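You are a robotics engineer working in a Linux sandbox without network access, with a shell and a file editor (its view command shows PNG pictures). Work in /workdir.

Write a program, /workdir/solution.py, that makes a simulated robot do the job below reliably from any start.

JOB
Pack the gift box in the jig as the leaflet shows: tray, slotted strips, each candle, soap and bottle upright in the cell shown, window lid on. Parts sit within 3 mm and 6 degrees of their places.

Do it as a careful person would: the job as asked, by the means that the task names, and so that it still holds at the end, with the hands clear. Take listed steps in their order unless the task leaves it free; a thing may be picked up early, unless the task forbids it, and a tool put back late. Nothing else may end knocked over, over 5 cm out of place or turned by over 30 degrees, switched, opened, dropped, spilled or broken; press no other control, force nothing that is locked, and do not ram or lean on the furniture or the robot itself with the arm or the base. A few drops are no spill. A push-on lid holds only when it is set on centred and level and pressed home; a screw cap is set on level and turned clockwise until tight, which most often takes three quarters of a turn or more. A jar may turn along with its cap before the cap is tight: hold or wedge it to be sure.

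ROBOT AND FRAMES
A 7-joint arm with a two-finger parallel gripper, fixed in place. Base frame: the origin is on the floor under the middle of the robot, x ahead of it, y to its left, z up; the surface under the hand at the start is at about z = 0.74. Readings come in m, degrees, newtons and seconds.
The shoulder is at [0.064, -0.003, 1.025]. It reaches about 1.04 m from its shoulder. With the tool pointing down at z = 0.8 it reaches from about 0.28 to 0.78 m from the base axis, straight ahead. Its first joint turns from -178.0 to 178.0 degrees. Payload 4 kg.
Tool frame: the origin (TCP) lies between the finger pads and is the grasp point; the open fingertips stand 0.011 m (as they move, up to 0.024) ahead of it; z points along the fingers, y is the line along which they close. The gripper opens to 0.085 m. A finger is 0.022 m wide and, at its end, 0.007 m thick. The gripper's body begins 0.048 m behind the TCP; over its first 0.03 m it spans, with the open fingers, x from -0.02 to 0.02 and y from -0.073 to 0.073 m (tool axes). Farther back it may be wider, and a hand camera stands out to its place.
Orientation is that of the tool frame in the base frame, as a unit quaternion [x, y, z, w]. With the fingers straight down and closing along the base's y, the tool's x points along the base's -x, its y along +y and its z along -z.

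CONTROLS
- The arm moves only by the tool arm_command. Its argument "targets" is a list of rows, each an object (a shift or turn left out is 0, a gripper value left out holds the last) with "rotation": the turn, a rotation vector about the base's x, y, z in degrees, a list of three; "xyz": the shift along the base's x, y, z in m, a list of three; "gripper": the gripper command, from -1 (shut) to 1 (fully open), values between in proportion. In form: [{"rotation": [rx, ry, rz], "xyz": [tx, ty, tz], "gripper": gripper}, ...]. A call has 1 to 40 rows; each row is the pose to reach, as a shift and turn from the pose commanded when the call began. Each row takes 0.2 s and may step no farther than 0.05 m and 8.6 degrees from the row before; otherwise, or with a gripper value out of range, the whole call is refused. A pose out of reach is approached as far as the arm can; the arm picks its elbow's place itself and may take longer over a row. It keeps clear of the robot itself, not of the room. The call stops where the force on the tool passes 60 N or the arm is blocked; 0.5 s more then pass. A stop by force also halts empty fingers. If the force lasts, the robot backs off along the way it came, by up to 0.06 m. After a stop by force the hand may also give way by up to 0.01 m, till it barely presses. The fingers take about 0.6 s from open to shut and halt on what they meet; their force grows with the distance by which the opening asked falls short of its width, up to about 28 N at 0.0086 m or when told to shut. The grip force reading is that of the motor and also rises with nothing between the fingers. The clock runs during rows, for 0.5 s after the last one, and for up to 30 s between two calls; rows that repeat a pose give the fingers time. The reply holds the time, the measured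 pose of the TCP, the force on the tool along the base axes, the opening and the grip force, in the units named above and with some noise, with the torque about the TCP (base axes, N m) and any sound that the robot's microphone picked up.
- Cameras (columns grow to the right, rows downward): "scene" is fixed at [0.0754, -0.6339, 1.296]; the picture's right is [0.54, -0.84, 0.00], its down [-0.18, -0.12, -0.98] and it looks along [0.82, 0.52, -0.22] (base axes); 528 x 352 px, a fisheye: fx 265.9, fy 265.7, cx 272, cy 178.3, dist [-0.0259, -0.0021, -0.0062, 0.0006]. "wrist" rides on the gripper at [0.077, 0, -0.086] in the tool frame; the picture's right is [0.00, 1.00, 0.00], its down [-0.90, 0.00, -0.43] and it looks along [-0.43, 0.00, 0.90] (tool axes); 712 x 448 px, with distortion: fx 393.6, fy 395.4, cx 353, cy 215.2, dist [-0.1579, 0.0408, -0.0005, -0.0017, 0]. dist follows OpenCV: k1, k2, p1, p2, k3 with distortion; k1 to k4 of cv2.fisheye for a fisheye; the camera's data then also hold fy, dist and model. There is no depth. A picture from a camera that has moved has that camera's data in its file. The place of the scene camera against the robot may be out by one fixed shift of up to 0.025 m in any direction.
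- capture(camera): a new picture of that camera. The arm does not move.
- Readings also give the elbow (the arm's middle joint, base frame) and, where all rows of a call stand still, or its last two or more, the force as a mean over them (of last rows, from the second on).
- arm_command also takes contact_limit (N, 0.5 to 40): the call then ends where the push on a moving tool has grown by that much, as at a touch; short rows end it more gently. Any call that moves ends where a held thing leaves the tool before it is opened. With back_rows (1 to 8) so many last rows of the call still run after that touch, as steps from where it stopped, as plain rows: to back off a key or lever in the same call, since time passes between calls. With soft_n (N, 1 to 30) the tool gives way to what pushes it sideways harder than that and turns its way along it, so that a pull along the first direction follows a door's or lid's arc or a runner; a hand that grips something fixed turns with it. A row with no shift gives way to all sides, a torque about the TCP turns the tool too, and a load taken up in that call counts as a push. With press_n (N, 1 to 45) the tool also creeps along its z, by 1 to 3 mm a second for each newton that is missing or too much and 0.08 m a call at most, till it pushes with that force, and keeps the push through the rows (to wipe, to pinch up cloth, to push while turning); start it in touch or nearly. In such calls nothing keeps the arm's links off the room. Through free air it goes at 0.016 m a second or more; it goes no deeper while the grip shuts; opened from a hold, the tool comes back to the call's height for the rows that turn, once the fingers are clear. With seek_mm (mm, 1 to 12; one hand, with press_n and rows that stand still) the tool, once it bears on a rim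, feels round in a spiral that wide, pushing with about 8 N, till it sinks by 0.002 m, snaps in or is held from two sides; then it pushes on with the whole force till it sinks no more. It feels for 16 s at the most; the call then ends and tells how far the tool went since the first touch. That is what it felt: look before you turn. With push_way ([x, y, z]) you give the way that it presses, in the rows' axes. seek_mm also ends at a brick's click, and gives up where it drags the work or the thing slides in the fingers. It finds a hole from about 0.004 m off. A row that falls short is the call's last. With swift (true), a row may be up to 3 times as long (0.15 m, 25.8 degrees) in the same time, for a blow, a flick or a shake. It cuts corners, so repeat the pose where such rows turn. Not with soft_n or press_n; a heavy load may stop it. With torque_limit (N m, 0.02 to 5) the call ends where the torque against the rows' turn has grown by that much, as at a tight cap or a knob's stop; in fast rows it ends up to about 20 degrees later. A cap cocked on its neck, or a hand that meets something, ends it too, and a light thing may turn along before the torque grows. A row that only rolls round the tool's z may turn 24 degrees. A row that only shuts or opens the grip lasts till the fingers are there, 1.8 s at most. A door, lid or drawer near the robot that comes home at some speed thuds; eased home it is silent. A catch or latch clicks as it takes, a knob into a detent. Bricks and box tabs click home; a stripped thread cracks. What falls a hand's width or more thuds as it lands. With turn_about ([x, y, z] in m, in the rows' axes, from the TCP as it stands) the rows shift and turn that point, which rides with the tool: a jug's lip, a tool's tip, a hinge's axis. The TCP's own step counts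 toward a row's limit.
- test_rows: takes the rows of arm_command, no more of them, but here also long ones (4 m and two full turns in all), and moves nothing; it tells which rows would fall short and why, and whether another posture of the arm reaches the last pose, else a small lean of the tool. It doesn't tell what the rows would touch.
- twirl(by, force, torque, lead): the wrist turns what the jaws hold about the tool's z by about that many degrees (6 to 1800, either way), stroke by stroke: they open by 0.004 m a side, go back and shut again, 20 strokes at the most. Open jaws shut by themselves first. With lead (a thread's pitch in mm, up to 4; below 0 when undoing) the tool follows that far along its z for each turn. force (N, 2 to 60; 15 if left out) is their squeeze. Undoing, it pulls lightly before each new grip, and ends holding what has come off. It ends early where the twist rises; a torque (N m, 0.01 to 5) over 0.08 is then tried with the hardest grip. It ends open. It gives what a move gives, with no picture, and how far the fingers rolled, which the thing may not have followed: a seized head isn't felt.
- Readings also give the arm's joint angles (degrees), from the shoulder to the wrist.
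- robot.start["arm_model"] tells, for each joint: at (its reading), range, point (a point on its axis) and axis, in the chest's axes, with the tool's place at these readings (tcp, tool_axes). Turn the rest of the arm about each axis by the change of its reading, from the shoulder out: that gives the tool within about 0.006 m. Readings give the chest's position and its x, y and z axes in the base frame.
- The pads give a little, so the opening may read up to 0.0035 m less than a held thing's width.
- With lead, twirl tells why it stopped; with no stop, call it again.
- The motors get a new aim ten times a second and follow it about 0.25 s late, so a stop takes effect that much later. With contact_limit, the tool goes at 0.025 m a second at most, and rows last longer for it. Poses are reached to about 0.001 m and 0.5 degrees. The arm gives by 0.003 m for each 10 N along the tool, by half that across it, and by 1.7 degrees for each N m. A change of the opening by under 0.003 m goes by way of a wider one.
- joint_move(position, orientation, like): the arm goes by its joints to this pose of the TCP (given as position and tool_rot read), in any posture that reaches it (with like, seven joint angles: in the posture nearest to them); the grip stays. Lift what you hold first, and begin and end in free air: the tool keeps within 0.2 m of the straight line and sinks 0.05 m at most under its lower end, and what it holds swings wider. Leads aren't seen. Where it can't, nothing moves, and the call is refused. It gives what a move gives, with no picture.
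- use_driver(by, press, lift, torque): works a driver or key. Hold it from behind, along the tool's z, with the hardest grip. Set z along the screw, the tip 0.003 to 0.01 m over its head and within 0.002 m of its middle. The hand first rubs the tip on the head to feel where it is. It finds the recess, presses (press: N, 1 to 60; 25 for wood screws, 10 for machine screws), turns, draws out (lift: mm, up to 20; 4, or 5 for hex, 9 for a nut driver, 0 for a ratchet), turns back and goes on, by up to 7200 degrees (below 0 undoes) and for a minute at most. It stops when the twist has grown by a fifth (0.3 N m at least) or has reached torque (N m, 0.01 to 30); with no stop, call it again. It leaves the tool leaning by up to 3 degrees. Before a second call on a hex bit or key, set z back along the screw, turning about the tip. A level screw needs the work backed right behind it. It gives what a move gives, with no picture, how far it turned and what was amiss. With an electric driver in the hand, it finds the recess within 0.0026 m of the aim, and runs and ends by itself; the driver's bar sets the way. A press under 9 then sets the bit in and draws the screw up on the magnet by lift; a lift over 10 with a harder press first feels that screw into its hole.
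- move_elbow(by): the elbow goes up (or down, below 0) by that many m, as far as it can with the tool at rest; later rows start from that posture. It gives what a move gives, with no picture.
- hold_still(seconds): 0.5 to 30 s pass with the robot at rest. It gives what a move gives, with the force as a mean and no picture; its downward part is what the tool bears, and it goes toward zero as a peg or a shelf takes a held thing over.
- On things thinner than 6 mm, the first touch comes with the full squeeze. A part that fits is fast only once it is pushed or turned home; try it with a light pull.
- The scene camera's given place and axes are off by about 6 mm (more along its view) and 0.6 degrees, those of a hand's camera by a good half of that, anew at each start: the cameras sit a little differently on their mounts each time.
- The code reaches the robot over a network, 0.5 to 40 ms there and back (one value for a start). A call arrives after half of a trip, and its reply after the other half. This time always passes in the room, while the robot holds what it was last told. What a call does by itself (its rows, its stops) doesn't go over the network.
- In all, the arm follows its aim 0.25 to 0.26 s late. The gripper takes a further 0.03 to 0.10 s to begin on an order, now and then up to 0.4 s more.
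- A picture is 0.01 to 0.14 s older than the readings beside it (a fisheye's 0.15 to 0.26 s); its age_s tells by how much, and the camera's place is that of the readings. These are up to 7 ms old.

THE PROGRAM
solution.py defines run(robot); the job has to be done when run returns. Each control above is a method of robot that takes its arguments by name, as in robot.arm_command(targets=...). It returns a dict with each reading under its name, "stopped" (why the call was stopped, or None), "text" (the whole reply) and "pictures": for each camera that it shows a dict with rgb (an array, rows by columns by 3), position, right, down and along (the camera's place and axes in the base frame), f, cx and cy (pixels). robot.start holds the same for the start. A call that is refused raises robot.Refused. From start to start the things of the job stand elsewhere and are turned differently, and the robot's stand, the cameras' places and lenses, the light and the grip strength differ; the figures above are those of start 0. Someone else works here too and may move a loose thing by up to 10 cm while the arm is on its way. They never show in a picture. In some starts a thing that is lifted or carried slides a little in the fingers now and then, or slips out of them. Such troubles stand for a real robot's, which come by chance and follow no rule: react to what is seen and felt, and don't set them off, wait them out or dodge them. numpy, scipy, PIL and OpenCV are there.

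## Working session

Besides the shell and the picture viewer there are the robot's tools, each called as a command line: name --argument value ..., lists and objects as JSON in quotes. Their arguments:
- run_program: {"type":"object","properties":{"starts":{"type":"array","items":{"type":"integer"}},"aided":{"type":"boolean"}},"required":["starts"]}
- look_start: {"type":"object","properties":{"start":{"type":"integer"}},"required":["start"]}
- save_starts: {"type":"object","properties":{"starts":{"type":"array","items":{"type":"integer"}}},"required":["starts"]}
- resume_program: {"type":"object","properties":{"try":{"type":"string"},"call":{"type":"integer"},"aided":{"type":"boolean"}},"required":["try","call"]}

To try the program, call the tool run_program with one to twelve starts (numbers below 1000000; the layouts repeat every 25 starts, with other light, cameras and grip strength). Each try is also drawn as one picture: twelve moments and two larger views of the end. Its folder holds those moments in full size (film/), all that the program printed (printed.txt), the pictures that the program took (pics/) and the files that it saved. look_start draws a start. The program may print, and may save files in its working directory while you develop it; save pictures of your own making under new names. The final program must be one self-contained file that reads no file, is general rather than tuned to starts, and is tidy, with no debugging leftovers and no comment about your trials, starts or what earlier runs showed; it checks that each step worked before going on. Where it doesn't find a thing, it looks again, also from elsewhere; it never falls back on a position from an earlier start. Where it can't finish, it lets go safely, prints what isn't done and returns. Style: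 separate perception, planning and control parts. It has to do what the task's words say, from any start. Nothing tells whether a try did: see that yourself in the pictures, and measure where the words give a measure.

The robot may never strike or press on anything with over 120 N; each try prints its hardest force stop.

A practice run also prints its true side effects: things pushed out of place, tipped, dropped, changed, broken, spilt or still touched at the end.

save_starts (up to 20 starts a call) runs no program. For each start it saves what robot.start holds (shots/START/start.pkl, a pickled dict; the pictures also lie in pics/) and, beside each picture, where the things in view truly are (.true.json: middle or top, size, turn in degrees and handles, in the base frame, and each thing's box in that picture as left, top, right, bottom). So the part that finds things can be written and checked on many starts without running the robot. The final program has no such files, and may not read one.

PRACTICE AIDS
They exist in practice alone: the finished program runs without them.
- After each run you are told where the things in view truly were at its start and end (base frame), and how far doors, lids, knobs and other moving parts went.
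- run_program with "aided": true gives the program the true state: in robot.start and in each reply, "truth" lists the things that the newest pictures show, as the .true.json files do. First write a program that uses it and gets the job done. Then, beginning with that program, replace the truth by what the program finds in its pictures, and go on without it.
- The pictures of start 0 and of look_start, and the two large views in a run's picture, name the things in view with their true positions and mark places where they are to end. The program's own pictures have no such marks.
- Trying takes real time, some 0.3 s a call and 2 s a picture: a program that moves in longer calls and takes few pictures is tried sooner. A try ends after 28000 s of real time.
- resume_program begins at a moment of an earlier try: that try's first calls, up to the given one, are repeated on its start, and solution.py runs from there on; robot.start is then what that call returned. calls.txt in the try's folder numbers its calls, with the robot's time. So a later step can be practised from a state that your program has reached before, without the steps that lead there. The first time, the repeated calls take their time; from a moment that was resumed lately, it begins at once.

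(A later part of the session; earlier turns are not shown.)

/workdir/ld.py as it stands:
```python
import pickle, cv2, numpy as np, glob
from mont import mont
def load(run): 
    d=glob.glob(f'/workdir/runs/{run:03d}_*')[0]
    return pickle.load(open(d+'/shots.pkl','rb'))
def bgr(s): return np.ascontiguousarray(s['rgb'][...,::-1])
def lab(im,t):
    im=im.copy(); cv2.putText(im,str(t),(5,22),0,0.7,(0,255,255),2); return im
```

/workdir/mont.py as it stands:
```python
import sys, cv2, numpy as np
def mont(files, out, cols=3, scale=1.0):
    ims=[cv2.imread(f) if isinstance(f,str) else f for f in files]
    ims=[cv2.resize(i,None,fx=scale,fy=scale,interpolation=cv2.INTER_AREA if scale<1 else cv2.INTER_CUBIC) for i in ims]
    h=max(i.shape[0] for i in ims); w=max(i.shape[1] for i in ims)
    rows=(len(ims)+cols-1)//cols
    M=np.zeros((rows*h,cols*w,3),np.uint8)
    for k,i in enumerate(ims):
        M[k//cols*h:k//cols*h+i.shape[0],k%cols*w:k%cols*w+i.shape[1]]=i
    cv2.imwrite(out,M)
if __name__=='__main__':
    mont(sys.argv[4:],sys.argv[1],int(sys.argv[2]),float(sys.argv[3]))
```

run_program --starts '[0,3,5]' --aided true

```text
start 0: the program ran to its end; ended at 28 s after 20 calls; force stops 0; side effects: none; picture: runs/008_start0/film.png
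truly, at the start (base frame, m): kraft tray middle [0.694, -0.23, 0.766], turned -82.0 degrees; long strip middle [0.505, 0.479, 0.762], turned -92.0 degrees; long strip middle [0.538, 0.478, 0.762], turned -92.0 degrees; short strip middle [0.406, 0.482, 0.762], turned -92.0 degrees; short strip middle [0.439, 0.481, 0.762], turned -92.0 degrees; short strip middle [0.472, 0.48, 0.762], turned -92.0 degrees; green candle middle [0.552, -0.036, 0.77], turned 55.0 degrees; oil bottle middle [0.39, -0.304, 0.776], turned -119.0 degrees; pink soap middle [0.499, -0.154, 0.773], turned 57.0 degrees; green candle middle [0.518, -0.381, 0.766], turned -50.0 degrees; oil bottle middle [0.454, -0.22, 0.776], turned -3.0 degrees; pink soap middle [0.397, 0.216, 0.767], turned 58.0 degrees; green candle middle [0.361, -0.231, 0.769], turned -121.0 degrees; oil bottle middle [0.404, -0.378, 0.77], turned 72.0 degrees; pink soap middle [0.738, -0.001, 0.759], turned 179.0 degrees; green candle middle [0.408, -0.152, 0.772], turned -90.0 degrees
truly, at the end (base frame, m): kraft tray middle [0.694, -0.23, 0.766], turned -82.0 degrees; long strip middle [0.505, 0.479, 0.762], turned -92.0 degrees; long strip middle [0.538, 0.478, 0.762], turned -92.0 degrees; short strip middle [0.406, 0.482, 0.762], turned -92.0 degrees; short strip middle [0.439, 0.481, 0.762], turned -92.0 degrees; short strip middle [0.472, 0.48, 0.762], turned -92.0 degrees; green candle middle [0.552, -0.036, 0.77], turned 55.0 degrees; oil bottle middle [0.39, -0.304, 0.776], turned -119.0 degrees; pink soap middle [0.499, -0.154, 0.773], turned 57.0 degrees; green candle middle [0.518, -0.381, 0.766], turned -50.0 degrees; oil bottle middle [0.454, -0.22, 0.776], turned -3.0 degrees; pink soap middle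 [0.397, 0.216, 0.767], turned 58.0 degrees; green candle middle [0.361, -0.231, 0.769], turned -121.0 degrees; oil bottle middle [0.404, -0.378, 0.77], turned 72.0 degrees; pink soap middle [0.738, -0.001, 0.759], turned 179.0 degrees; green candle middle [0.408, -0.152, 0.772], turned -90.0 degrees
first t 6 7.3 [0.563  0.2898 1.1499] e [ 0.7 -0.2 -0.1] [-0.2  0.2 -0. ] q [29.4 19.  -0.7 69.5  0.3 66.8  0. ] w 0.0853 F [-0.3  0.9  0.8] [ 0.   -0.02 -0.03] None
left t 9 8.8 [0.5599 0.4351 1.0575] e [-0.6  0.2 -0.4] [-0.  -0.1  0.2] q [ 62.9  31.8  22.2  71.9   9.6  51.3 -40.7] w 0.0853 F [ 0.6 -0.3  0.2] [ 0.04 -0.01 -0.02] None
mid t 13 12.1 [ 0.5416 -0.043   1.0903] e [-3.  -1.  -1.2] [ 0.1 -0.1  0. ] q [13.1  6.2 23.1 97.5 -8.3 52.2 13. ] w 0.0853 F [-0.4  0.2 -0.6] [-0.03 -0.01 -0.01] None
right t 16 14.1 [ 0.5238 -0.2916  1.0899] e [-0.8  0.4 -1.6] [ 0.   0.  -0.2] q [-19.8  19.5  31.3  82.2 -31.2  66.3  57. ] w 0.0853 F [-0.4  0.   0.3] [ 0.    0.02 -0.03] None
side t 20 17.2 [ 0.5766 -0.0105  1.0468] e [-1.4 -0.6 -2.2] [-0.3 -0.  -0. ] q [ 42.8  45.8  79.2  69.8 -31.4  89.9 -64. ] w 0.0853 F [-0.2 -0.1  0.3] [ 0.02 -0.01 -0.03] None
jig t 23 18.7 [0.5771 0.1072 1.007 ] e [-0.9 -0.7 -1.7] [ 0.1 -0.  -0.1] q [ 50.2  48.9  76.3  69.5 -37.6  91.  -74.1] w 0.0853 F [-1.   0.4  0.5] [ 0.   -0.04 -0.01] None
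jig t 27 21.8 [0.52   0.1078 0.99  ] e [-0.9 -0.2  1. ] [ 0.  -0.3  0. ] q [ 58.8  21.9  59.  102.6 -22.5  51.9   7.6] w 0.0853 F [0.1 0.8 0. ] [ 0.01  0.   -0.02] None
jig t 31 25.0 [0.5782 0.13   1.0073] e [ 0.2 -0.5 -0.4] [-0.1  0.1  0.1] q [ 27.8  33.4  30.3  71.2 -21.4  79.9  92.2] w 0.0853 F [-0.1  0.6  1. ] [-0.01  0.03  0.03] None
jig t 35 27.3 [0.5964 0.0626 0.9824] e [-0.2 -0.   1.7] [0.1 0.  0.1] q [ 22.5  29.1  19.8  81.8  -4.3  62.3 146.1] w 0.0853 F [-0.7 -0.2  0. ] [ 0.01  0.   -0.02] None
leaf t 38 28.4 [0.669  0.0378 0.9461] e [-0.9  2.9 -0.5] [0.1 0.1 0.1] q [ 27.4  34.5  25.9  85.9   1.   42.4 141.4] w 0.0853 F [ 0.1  0.3 -0.1] [ 0.   -0.04 -0.02] None

start 3: the program ran to its end; ended at 31 s after 20 calls; force stops 0; side effects: none; picture: runs/008_start3/film.png
truly, at the start (base frame, m): kraft tray middle [0.66, 0.276, 0.766], turned -26.0 degrees; long strip middle [0.033, 0.605, 0.762], turned -47.0 degrees; long strip middle [0.057, 0.628, 0.762], turned -47.0 degrees; short strip middle [-0.04, 0.538, 0.762], turned -47.0 degrees; short strip middle [-0.016, 0.56, 0.762], turned -47.0 degrees; short strip middle [0.009, 0.583, 0.762], turned -47.0 degrees; green candle middle [0.557, -0.049, 0.766], turned -172.0 degrees; oil bottle middle [0.381, 0.059, 0.773], turned -137.0 degrees; pink soap middle [0.39, 0.137, 0.773], turned -38.0 degrees; green candle middle [0.47, -0.02, 0.77], turned 128.0 degrees; oil bottle middle [0.359, 0.241, 0.774], turned 173.0 degrees; pink soap middle [0.476, 0.151, 0.773], turned -125.0 degrees; green candle middle [0.303, 0.138, 0.769], turned 22.0 degrees; oil bottle middle [0.6, 0.021, 0.77], turned -79.0 degrees; pink soap middle [0.157, 0.338, 0.767], turned -17.0 degrees;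 green candle middle [0.229, 0.282, 0.766], turned 101.0 degrees
truly, at the end (base frame, m): kraft tray middle [0.66, 0.276, 0.766], turned -26.0 degrees; long strip middle [0.033, 0.605, 0.762], turned -47.0 degrees; long strip middle [0.057, 0.628, 0.762], turned -47.0 degrees; short strip middle [-0.04, 0.538, 0.762], turned -47.0 degrees; short strip middle [-0.016, 0.56, 0.762], turned -47.0 degrees; short strip middle [0.009, 0.583, 0.762], turned -47.0 degrees; green candle middle [0.557, -0.049, 0.766], turned -172.0 degrees; green candle middle [0.47, -0.02, 0.77], turned 128.0 degrees; oil bottle middle [0.359, 0.241, 0.774], turned 173.0 degrees; green candle middle [0.303, 0.138, 0.769], turned 22.0 degrees; oil bottle middle [0.6, 0.021, 0.77], turned -79.0 degrees; pink soap middle [0.157, 0.338, 0.767], turned -17.0 degrees; green candle middle [0.229, 0.282, 0.766], turned 101.0 degrees; pink soap middle [0.563, 0.14, 0.773], turned -43.0 degrees; window lid middle [0.145, 0.71, 0.787], turned -47.0 degrees; packing jig middle [0.311, 0.436, 0.753], turned -45.0 degrees
first t 7 7.9 [0.5625 0.2894 1.1498] e [ 0.2 -0.6 -0.2] [-0.2 -0.2  0.1] q [26.6 18.8 -5.1 70.   2.5 66.2 -1.4] w 0.0853 F [-0.1 -0.7 -0.6] [-0.02  0.01  0.01] None
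left t 12 11.4 [0.1027 0.6128 1.0581] e [-0.7 -0.7  0.2] [-0.1  0.1  0. ] q [ 90.7  25.2  -8.7  81.3  32.5  52.7 -58. ] w 0.0853 F [-0.2 -0.6 -1. ] [-0.01 -0.02  0.  ] None
mid t 16 14.8 [0.429  0.2647 1.0911] e [-0.3 -0.2 -0.4] [ 0.1 -0.1  0. ] q [ 29.5   2.8  -2.3 100.8  -6.8  52.1  16.2] w 0.0853 F [ 0.5 -0.3  0.8] [-0.01 -0.01 -0.02] None
right t 20 16.8 [0.5917 0.0738 1.0915] e [-0.3 -0.2 -0. ] [-0.1 -0.  -0.1] q [  4.5  17.9  10.   82.1 -24.1  65.3  56.9] w 0.0853 F [-0.2 -0.7  0.1] [ 0.   -0.01 -0.01] None
side t 24 20.1 [0.4296 0.3124 1.0495] e [-0.7  1.1  0.5] [-0. -0.  0.] q [ 85.7  34.2  65.1  77.8 -16.7  81.3 -69.5] w 0.0853 F [0.1 0.4 0. ] [-0.05  0.02  0.  ] None
jig t 27 21.6 [0.3456 0.3945 1.0093] e [-1.4 -0.1  0.6] [-0.2  0.  -0.1] q [ 93.9  36.9  61.5  79.1 -22.   80.8 -80. ] w 0.0853 F [-0.6 -0.1  0.3] [-0.02  0.01  0.01] None
jig t 31 24.7 [0.3064 0.3543 0.9888] e [-0.1  0.1 -0.2] [ 0.3  0.1 -0.1] q [ 88.5  11.4  37.6 109.2  -7.2  46.8  -3.2] w 0.0853 F [0.8 0.9 0.5] [ 0.01 -0.03 -0.03] None
jig t 35 27.9 [0.3311 0.4113 1.0079] e [0.1 0.8 0.2] [-0.   0.1  0.2] q [ 64.5  26.6  17.7  80.  -13.3  74.7  90.1] w 0.0853 F [ 0.1  0.3 -0.6] [0.   0.   0.03] None
jig t 38 30.3 [0.3917 0.3756 0.9813] e [-0.5 -0.1  0.6] [-0.  -0.2  0.1] q [ 57.5  23.5   7.7  89.9   3.4  58.7 142.9] w 0.0853 F [-0.2 -0.5 -0.2] [-0.02 -0.01  0.03] None
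leaf t 41 31.4 [0.4629 0.4099 0.9471] e [-0.7  1.9  0.5] [ 0.1  0.2 -0.1] q [ 62.9  28.6  14.2  93.9  12.3  38.6 134.9] w 0.0853 F [ 1.1 -0.3  1.2] [-0.03  0.03  0.  ] None

start 5: the program ran to its end; ended at 32 s after 20 calls; force stops 0; side effects: none; picture: runs/008_start5/film.png
truly, at the start (base frame, m): kraft tray middle [0.677, 0.334, 0.766], turned -46.0 degrees; long strip middle [0.103, 0.681, 0.762], turned -51.0 degrees; long strip middle [0.129, 0.701, 0.762], turned -51.0 degrees; short strip middle [0.026, 0.618, 0.762], turned -51.0 degrees; short strip middle [0.052, 0.639, 0.762], turned -51.0 degrees; short strip middle [0.078, 0.66, 0.762], turned -51.0 degrees; green candle middle [0.239, 0.399, 0.766], turned -60.0 degrees; oil bottle middle [0.541, 0.251, 0.776], turned -95.0 degrees; pink soap middle [0.603, 0.215, 0.773], turned -46.0 degrees; green candle middle [0.636, 0.167, 0.772], turned 44.0 degrees; oil bottle middle [0.434, 0.152, 0.774], turned -158.0 degrees; pink soap middle [0.596, 0.519, 0.767], turned -67.0 degrees; green candle middle [0.777, 0.147, 0.766], turned 64.0 degrees; oil bottle middle [0.611, 0.065, 0.774], turned -167.0 degrees; pink soap middle [0.424, 0.277, 0.773], turned 0.0 degrees; green candle middle [0.341, 0.327, 0.766], turned 143.0 degrees
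truly, at the end (base frame, m): kraft tray middle [0.677, 0.334, 0.766], turned -46.0 degrees; long strip middle [0.103, 0.681, 0.762], turned -51.0 degrees; long strip middle [0.129, 0.701, 0.762], turned -51.0 degrees; short strip middle [0.026, 0.618, 0.762], turned -51.0 degrees; short strip middle [0.052, 0.639, 0.762], turned -51.0 degrees; short strip middle [0.078, 0.66, 0.762], turned -51.0 degrees; green candle middle [0.239, 0.399, 0.766], turned -60.0 degrees; oil bottle middle [0.541, 0.251, 0.776], turned -95.0 degrees; pink soap middle [0.603, 0.215, 0.773], turned -46.0 degrees; green candle middle [0.636, 0.167, 0.772], turned 44.0 degrees; oil bottle middle [0.434, 0.152, 0.774], turned -158.0 degrees; pink soap middle [0.596, 0.519, 0.767], turned -67.0 degrees; green candle middle [0.777, 0.147, 0.766], turned 64.0 degrees; oil bottle middle [0.611, 0.065, 0.774], turned -167.0 degrees; pink soap middle [0.424, 0.277, 0.773], turned 0.0 degrees; green candle middle [0.341, 0.327, 0.766], turned 143.0 degrees
first t 7 8.4 [0.5626 0.2902 1.1504] e [0.3 0.2 0.4] [ 0.   0.  -0.2] q [29.1 18.8 -1.1 69.8  0.4 66.5 -0.3] w 0.0852 F [ 0.1 -0.5  0.5] [0.   0.01 0.  ] None
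left t 12 12.2 [0.1758 0.6876 1.057 ] e [ 0.4  1.1 -0.9] [0.  0.1 0.2] q [ 85.7  34.9  -4.1  65.   24.6  54.1 -43.3] w 0.0852 F [-0.1  1.1  0. ] [-0.03  0.    0.01] None
mid t 16 15.3 [0.5014 0.3369 1.0924] e [ 0.1 -1.   0.9] [0.1 0.  0.1] q [27.7 16.6 -9.7 84.  -1.2 54.9  9.1] w 0.0852 F [-0.1 -0.2 -0.2] [ 0.04  0.01 -0.02] None
right t 20 17.4 [0.6637 0.147  1.0919] e [-0.3 -0.   0.4] [0.1 0.  0.2] q [  0.9  29.   -9.1  65.3 -11.4  66.2  39.8] w 0.0852 F [ 0.3  0.4 -0.2] [ 0.01  0.01 -0.01] None
side t 24 20.5 [0.5016 0.384  1.0493] e [-0.7 -0.3  0.3] [ 0.1 -0.1 -0. ] q [ 63.4  42.1  36.7  50.8  -8.9  90.4 -80.4] w 0.0852 F [ 0.6  0.5 -0.4] [-0.01 -0.02 -0.01] None
jig t 27 21.9 [0.4193 0.4674 1.009 ] e [ 0.3 -0.2  0.3] [-0.1 -0.1 -0.1] q [ 71.   44.6  33.8  51.9 -12.8  89.  -90.3] w 0.0852 F [ 0.   0.1 -0.6] [-0.02  0.02 -0.02] None
jig t 30 25.0 [0.379  0.4276 0.989 ] e [0.5 0.4 0. ] [-0.2 -0.1  0. ] q [62.8 23.1 11.7 90.4 -3.2 52.  -5.8] w 0.0852 F [-0.2 -0.6  0.8] [-0.01  0.04 -0.01] None
jig t 34 28.2 [0.4027 0.4835 1.0072] e [-0.3 -0.  -0.5] [0.1 0.2 0.1] q [ 47.3  41.6 -10.6  53.6   1.8  84.5  79.7] w 0.0852 F [-0.4 -0.2 -0.5] [ 0.    0.01 -0.01] None
jig t 39 30.5 [0.4634 0.4493 0.9814] e [-0.8  0.6  0.7] [-0.1  0.   0.1] q [ 41.6  38.6 -18.5  66.   19.1  70.  134.1] w 0.0852 F [-0.2 -0.8 -0.4] [-0.01  0.01  0.01] None
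leaf t 41 31.7 [0.5351 0.4813 0.9453] e [-0.5  0.3 -1.3] [0.  0.2 0.1] q [ 45.4  41.8 -12.3  70.5  30.   51.8 126.3] w 0.0852 F [-0.1 -0.9 -0.9] [ 0.    0.   -0.05] None
```

```bash
cd /workdir; ls runs; cat runs/008*/printed.txt;  python3 -c "
from ld import *
S=load(8)+load(10)
mont([lab(bgr(s),i) for i,s in enumerate(S)],'v/a.png',4,0.7)
"
```

```text
002_start1
004_start0
005_start0
006_start2
007_start2
008_start0
008_start3
008_start5
first t 6 7.3 [0.563  0.2898 1.1499] e [ 0.7 -0.2 -0.1] [-0.2  0.2 -0. ] q [29.4 19.  -0.7 69.5  0.3 66.8  0. ] w 0.0853 F [-0.3  0.9  0.8] [ 0.   -0.02 -0.03] None
left t 9 8.8 [0.5599 0.4351 1.0575] e [-0.6  0.2 -0.4] [-0.  -0.1  0.2] q [ 62.9  31.8  22.2  71.9   9.6  51.3 -40.7] w 0.0853 F [ 0.6 -0.3  0.2] [ 0.04 -0.01 -0.02] None
mid t 13 12.1 [ 0.5416 -0.043   1.0903] e [-3.  -1.  -1.2] [ 0.1 -0.1  0. ] q [13.1  6.2 23.1 97.5 -8.3 52.2 13. ] w 0.0853 F [-0.4  0.2 -0.6] [-0.03 -0.01 -0.01] None
right t 16 14.1 [ 0.5238 -0.2916  1.0899] e [-0.8  0.4 -1.6] [ 0.   0.  -0.2] q [-19.8  19.5  31.3  82.2 -31.2  66.3  57. ] w 0.0853 F [-0.4  0.   0.3] [ 0.    0.02 -0.03] None
side t 20 17.2 [ 0.5766 -0.0105  1.0468] e [-1.4 -0.6 -2.2] [-0.3 -0.  -0. ] q [ 42.8  45.8  79.2  69.8 -31.4  89.9 -64. ] w 0.0853 F [-0.2 -0.1  0.3] [ 0.02 -0.01 -0.03] None
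jig t 23 18.7 [0.5771 0.1072 1.007 ] e [-0.9 -0.7 -1.7] [ 0.1 -0.  -0.1] q [ 50.2  48.9  76.3  69.5 -37.6  91.  -74.1] w 0.0853 F [-1.   0.4  0.5] [ 0.   -0.04 -0.01] None
jig t 27 21.8 [0.52   0.1078 0.99  ] e [-0.9 -0.2  1. ] [ 0.  -0.3  0. ] q [ 58.8  21.9  59.  102.6 -22.5  51.9   7.6] w 0.0853 F [0.1 0.8 0. ] [ 0.01  0.   -0.02] None
jig t 31 25.0 [0.5782 0.13   1.0073] e [ 0.2 -0.5 -0.4] [-0.1  0.1  0.1] q [ 27.8  33.4  30.3  71.2 -21.4  79.9  92.2] w 0.0853 F [-0.1  0.6  1. ] [-0.01  0.03  0.03] None
jig t 35 27.3 [0.5964 0.0626 0.9824] e [-0.2 -0.   1.7] [0.1 0.  0.1] q [ 22.5  29.1  19.8  81.8  -4.3  62.3 146.1] w 0.0853 F [-0.7 -0.2  0. ] [ 0.01  0.   -0.02] None
leaf t 38 28.4 [0.669  0.0378 0.9461] e [-0.9  2.9 -0.5] [0.1 0.1 0.1] q [ 27.4  34.5  25.9  85.9   1.   42.4 141.4] w 0.0853 F [ 0.1  0.3 -0.1] [ 0.   -0.04 -0.02] None
first t 7 7.9 [0.5625 0.2894 1.1498] e [ 0.2 -0.6 -0.2] [-0.2 -0.2  0.1] q [26.6 18.8 -5.1 70.   2.5 66.2 -1.4] w 0.0853 F [-0.1 -0.7 -0.6] [-0.02  0.01  0.01] None
left t 12 11.4 [0.1027 0.6128 1.0581] e [-0.7 -0.7  0.2] [-0.1  0.1  0. ] q [ 90.7  25.2  -8.7  81.3  32.5  52.7 -58. ] w 0.0853 F [-0.2 -0.6 -1. ] [-0.01 -0.02  0.  ] None
mid t 16 14.8 [0.429  0.2647 1.0911] e [-0.3 -0.2 -0.4] [ 0.1 -0.1  0. ] q [ 29.5   2.8  -2.3 100.8  -6.8  52.1  16.2] w 0.0853 F [ 0.5 -0.3  0.8] [-0.01 -0.01 -0.02] None
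right t 20 16.8 [0.5917 0.0738 1.0915] e [-0.3 -0.2 -0. ] [-0.1 -0.  -0.1] q [  4.5  17.9  10.   82.1 -24.1  65.3  56.9] w 0.0853 F [-0.2 -0.7  0.1] [ 0.   -0.01 -0.01] None
side t 24 20.1 [0.4296 0.3124 1.0495] e [-0.7  1.1  0.5] [-0. -0.  0.] q [ 85.7  34.2  65.1  77.8 -16.7  81.3 -69.5] w 0.0853 F [0.1 0.4 0. ] [-0.05  0.02  0.  ] None
jig t 27 21.6 [0.3456 0.3945 1.0093] e [-1.4 -0.1  0.6] [-0.2  0.  -0.1] q [ 93.9  36.9  61.5  79.1 -22.   80.8 -80. ] w 0.0853 F [-0.6 -0.1  0.3] [-0.02  0.01  0.01] None
jig t 31 24.7 [0.3064 0.3543 0.9888] e [-0.1  0.1 -0.2] [ 0.3  0.1 -0.1] q [ 88.5  11.4  37.6 109.2  -7.2  46.8  -3.2] w 0.0853 F [0.8 0.9 0.5] [ 0.01 -0.03 -0.03] None
jig t 35 27.9 [0.3311 0.4113 1.0079] e [0.1 0.8 0.2] [-0.   0.1  0.2] q [ 64.5  26.6  17.7  80.  -13.3  74.7  90.1] w 0.0853 F [ 0.1  0.3 -0.6] [0.   0.   0.03] None
jig t 38 30.3 [0.3917 0.3756 0.9813] e [-0.5 -0.1  0.6] [-0.  -0.2  0.1] q [ 57.5  23.5   7.7  89.9   3.4  58.7 142.9] w 0.0853 F [-0.2 -0.5 -0.2] [-0.02 -0.01  0.03] None
leaf t 41 31.4 [0.4629 0.4099 0.9471] e [-0.7  1.9  0.5] [ 0.1  0.2 -0.1] q [ 62.9  28.6  14.2  93.9  12.3  38.6 134.9] w 0.0853 F [ 1.1 -0.3  1.2] [-0.03  0.03  0.  ] None
first t 7 8.4 [0.5626 0.2902 1.1504] e [0.3 0.2 0.4] [ 0.   0.  -0.2] q [29.1 18.8 -1.1 69.8  0.4 66.5 -0.3] w 0.0852 F [ 0.1 -0.5  0.5] [0.   0.01 0.  ] None
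left t 12 12.2 [0.1758 0.6876 1.057 ] e [ 0.4  1.1 -0.9] [0.  0.1 0.2] q [ 85.7  34.9  -4.1  65.   24.6  54.1 -43.3] w 0.0852 F [-0.1  1.1  0. ] [-0.03  0.    0.01] None
mid t 16 15.3 [0.5014 0.3369 1.0924] e [ 0.1 -1.   0.9] [0.1 0.  0.1] q [27.7 16.6 -9.7 84.  -1.2 54.9  9.1] w 0.0852 F [-0.1 -0.2 -0.2] [ 0.04  0.01 -0.02] None
right t 20 17.4 [0.6637 0.147  1.0919] e [-0.3 -0.   0.4] [0.1 0.  0.2] q [  0.9  29.   -9.1  65.3 -11.4  66.2  39.8] w 0.0852 F [ 0.3  0.4 -0.2] [ 0.01  0.01 -0.01] None
side t 24 20.5 [0.5016 0.384  1.0493] e [-0.7 -0.3  0.3] [ 0.1 -0.1 -0. ] q [ 63.4  42.1  36.7  50.8  -8.9  90.4 -80.4] w 0.0852 F [ 0.6  0.5 -0.4] [-0.01 -0.02 -0.01] None
jig t 27 21.9 [0.4193 0.4674 1.009 ] e [ 0.3 -0.2  0.3] [-0.1 -0.1 -0.1] q [ 71.   44.6  33.8  51.9 -12.8  89.  -90.3] w 0.0852 F [ 0.   0.1 -0.6] [-0.02  0.02 -0.02] None
jig t 30 25.0 [0.379  0.4276 0.989 ] e [0.5 0.4 0. ] [-0.2 -0.1  0. ] q [62.8 23.1 11.7 90.4 -3.2 52.  -5.8] w 0.0852 F [-0.2 -0.6  0.8] [-0.01  0.04 -0.01] None
jig t 34 28.2 [0.4027 0.4835 1.0072] e [-0.3 -0.  -0.5] [0.1 0.2 0.1] q [ 47.3  41.6 -10.6  53.6   1.8  84.5  79.7] w 0.0852 F [-0.4 -0.2 -0.5] [ 0.    0.01 -0.01] None
jig t 39 30.5 [0.4634 0.4493 0.9814] e [-0.8  0.6  0.7] [-0.1  0.   0.1] q [ 41.6  38.6 -18.5  66.   19.1  70.  134.1] w 0.0852 F [-0.2 -0.8 -0.4] [-0.01  0.01  0.01] None
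leaf t 41 31.7 [0.5351 0.4813 0.9453] e [-0.5  0.3 -1.3] [0.  0.2 0.1] q [ 45.4  41.8 -12.3  70.5  30.   51.8 126.3] w 0.0852 F [-0.1 -0.9 -0.9] [ 0.    0.   -0.05] NoneTraceback (most recent call last):
  File "<string>", line 3, in <module>
    S=load(8)+load(10)
              ~~~~^^^^
  File "/workdir/ld.py", line 4, in load
    d=glob.glob(f'/workdir/runs/{run:03d}_*')[0]
      ~~~~~~~~~~~~~~~~~~~~~~~~~~~~~~~~~~~~~~~^^^
IndexError: list index out of range
```

View /workdir/v/a.png

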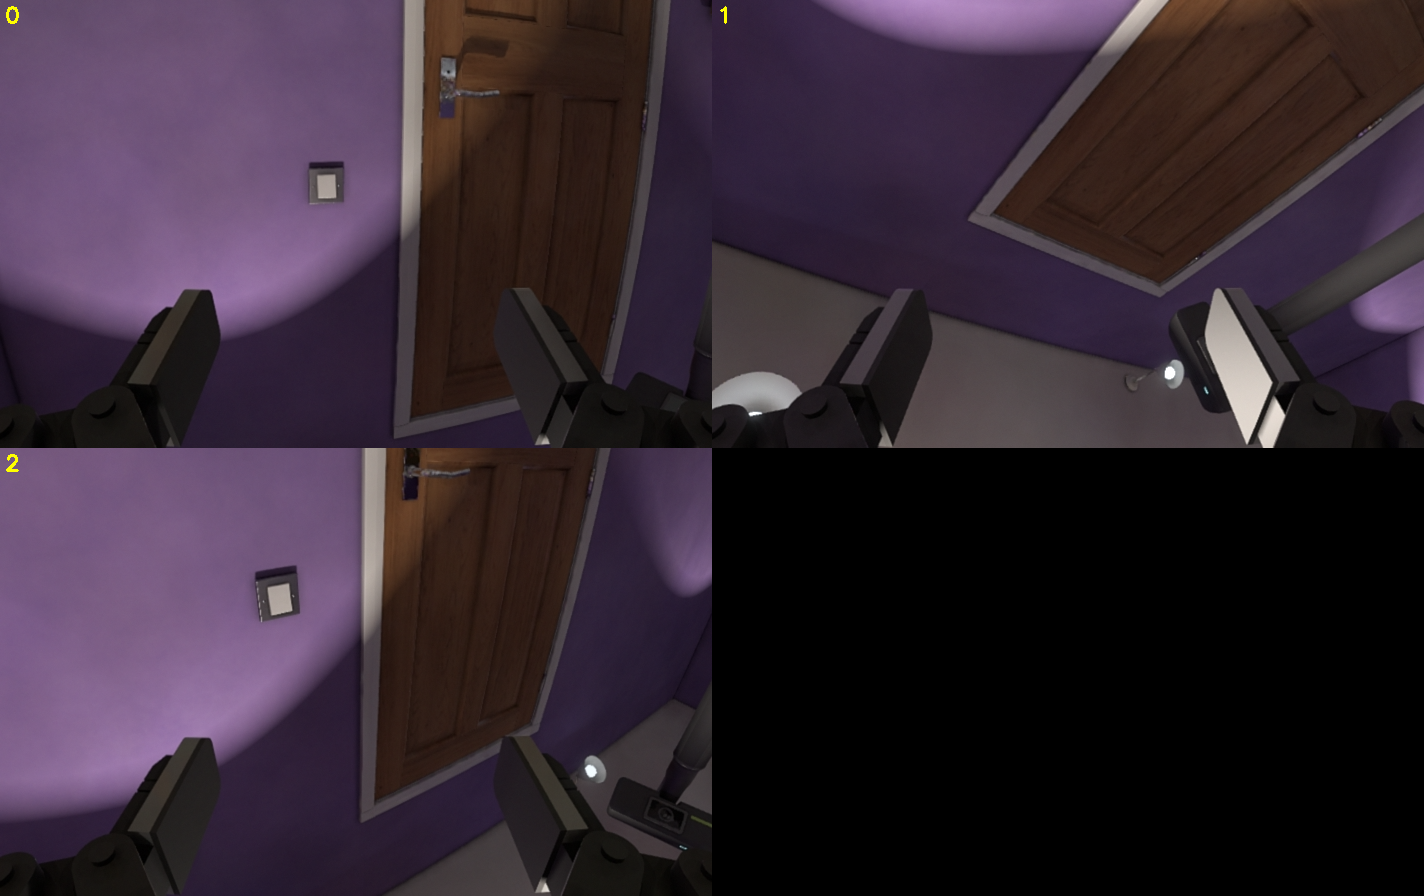

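```bash
cd /workdir; cat > ld.py <<'E'
import pickle, cv2, numpy as np, glob
from mont import mont
def rdir(run,start=None):
    return glob.glob(f'/workdir/runs/{run:03d}_start'+('*' if start is None else str(start)))[0]
def load(run,start=None): 
    return pickle.load(open(rdir(run,start)+'/shots.pkl','rb'))
def bgr(s): return np.ascontiguousarray(s['rgb'][...,::-1])
def lab(im,t):
    im=im.copy(); cv2.putText(im,str(t),(5,22),0,0.7,(0,255,255),2); return im
E
python3 -c "
from ld import *
S=load(8,0)+load(8,5)
mont([lab(bgr(s),i) for i,s in enumerate(S)],'v/a.png',4,0.65)
for s in load(8,3):
    for t in s['truth']:
        if 'lid' in t['name'] or 'jig' in t['name'] or 'leaf' in t['name']: print(t)
"
```

```text
(no output)
```

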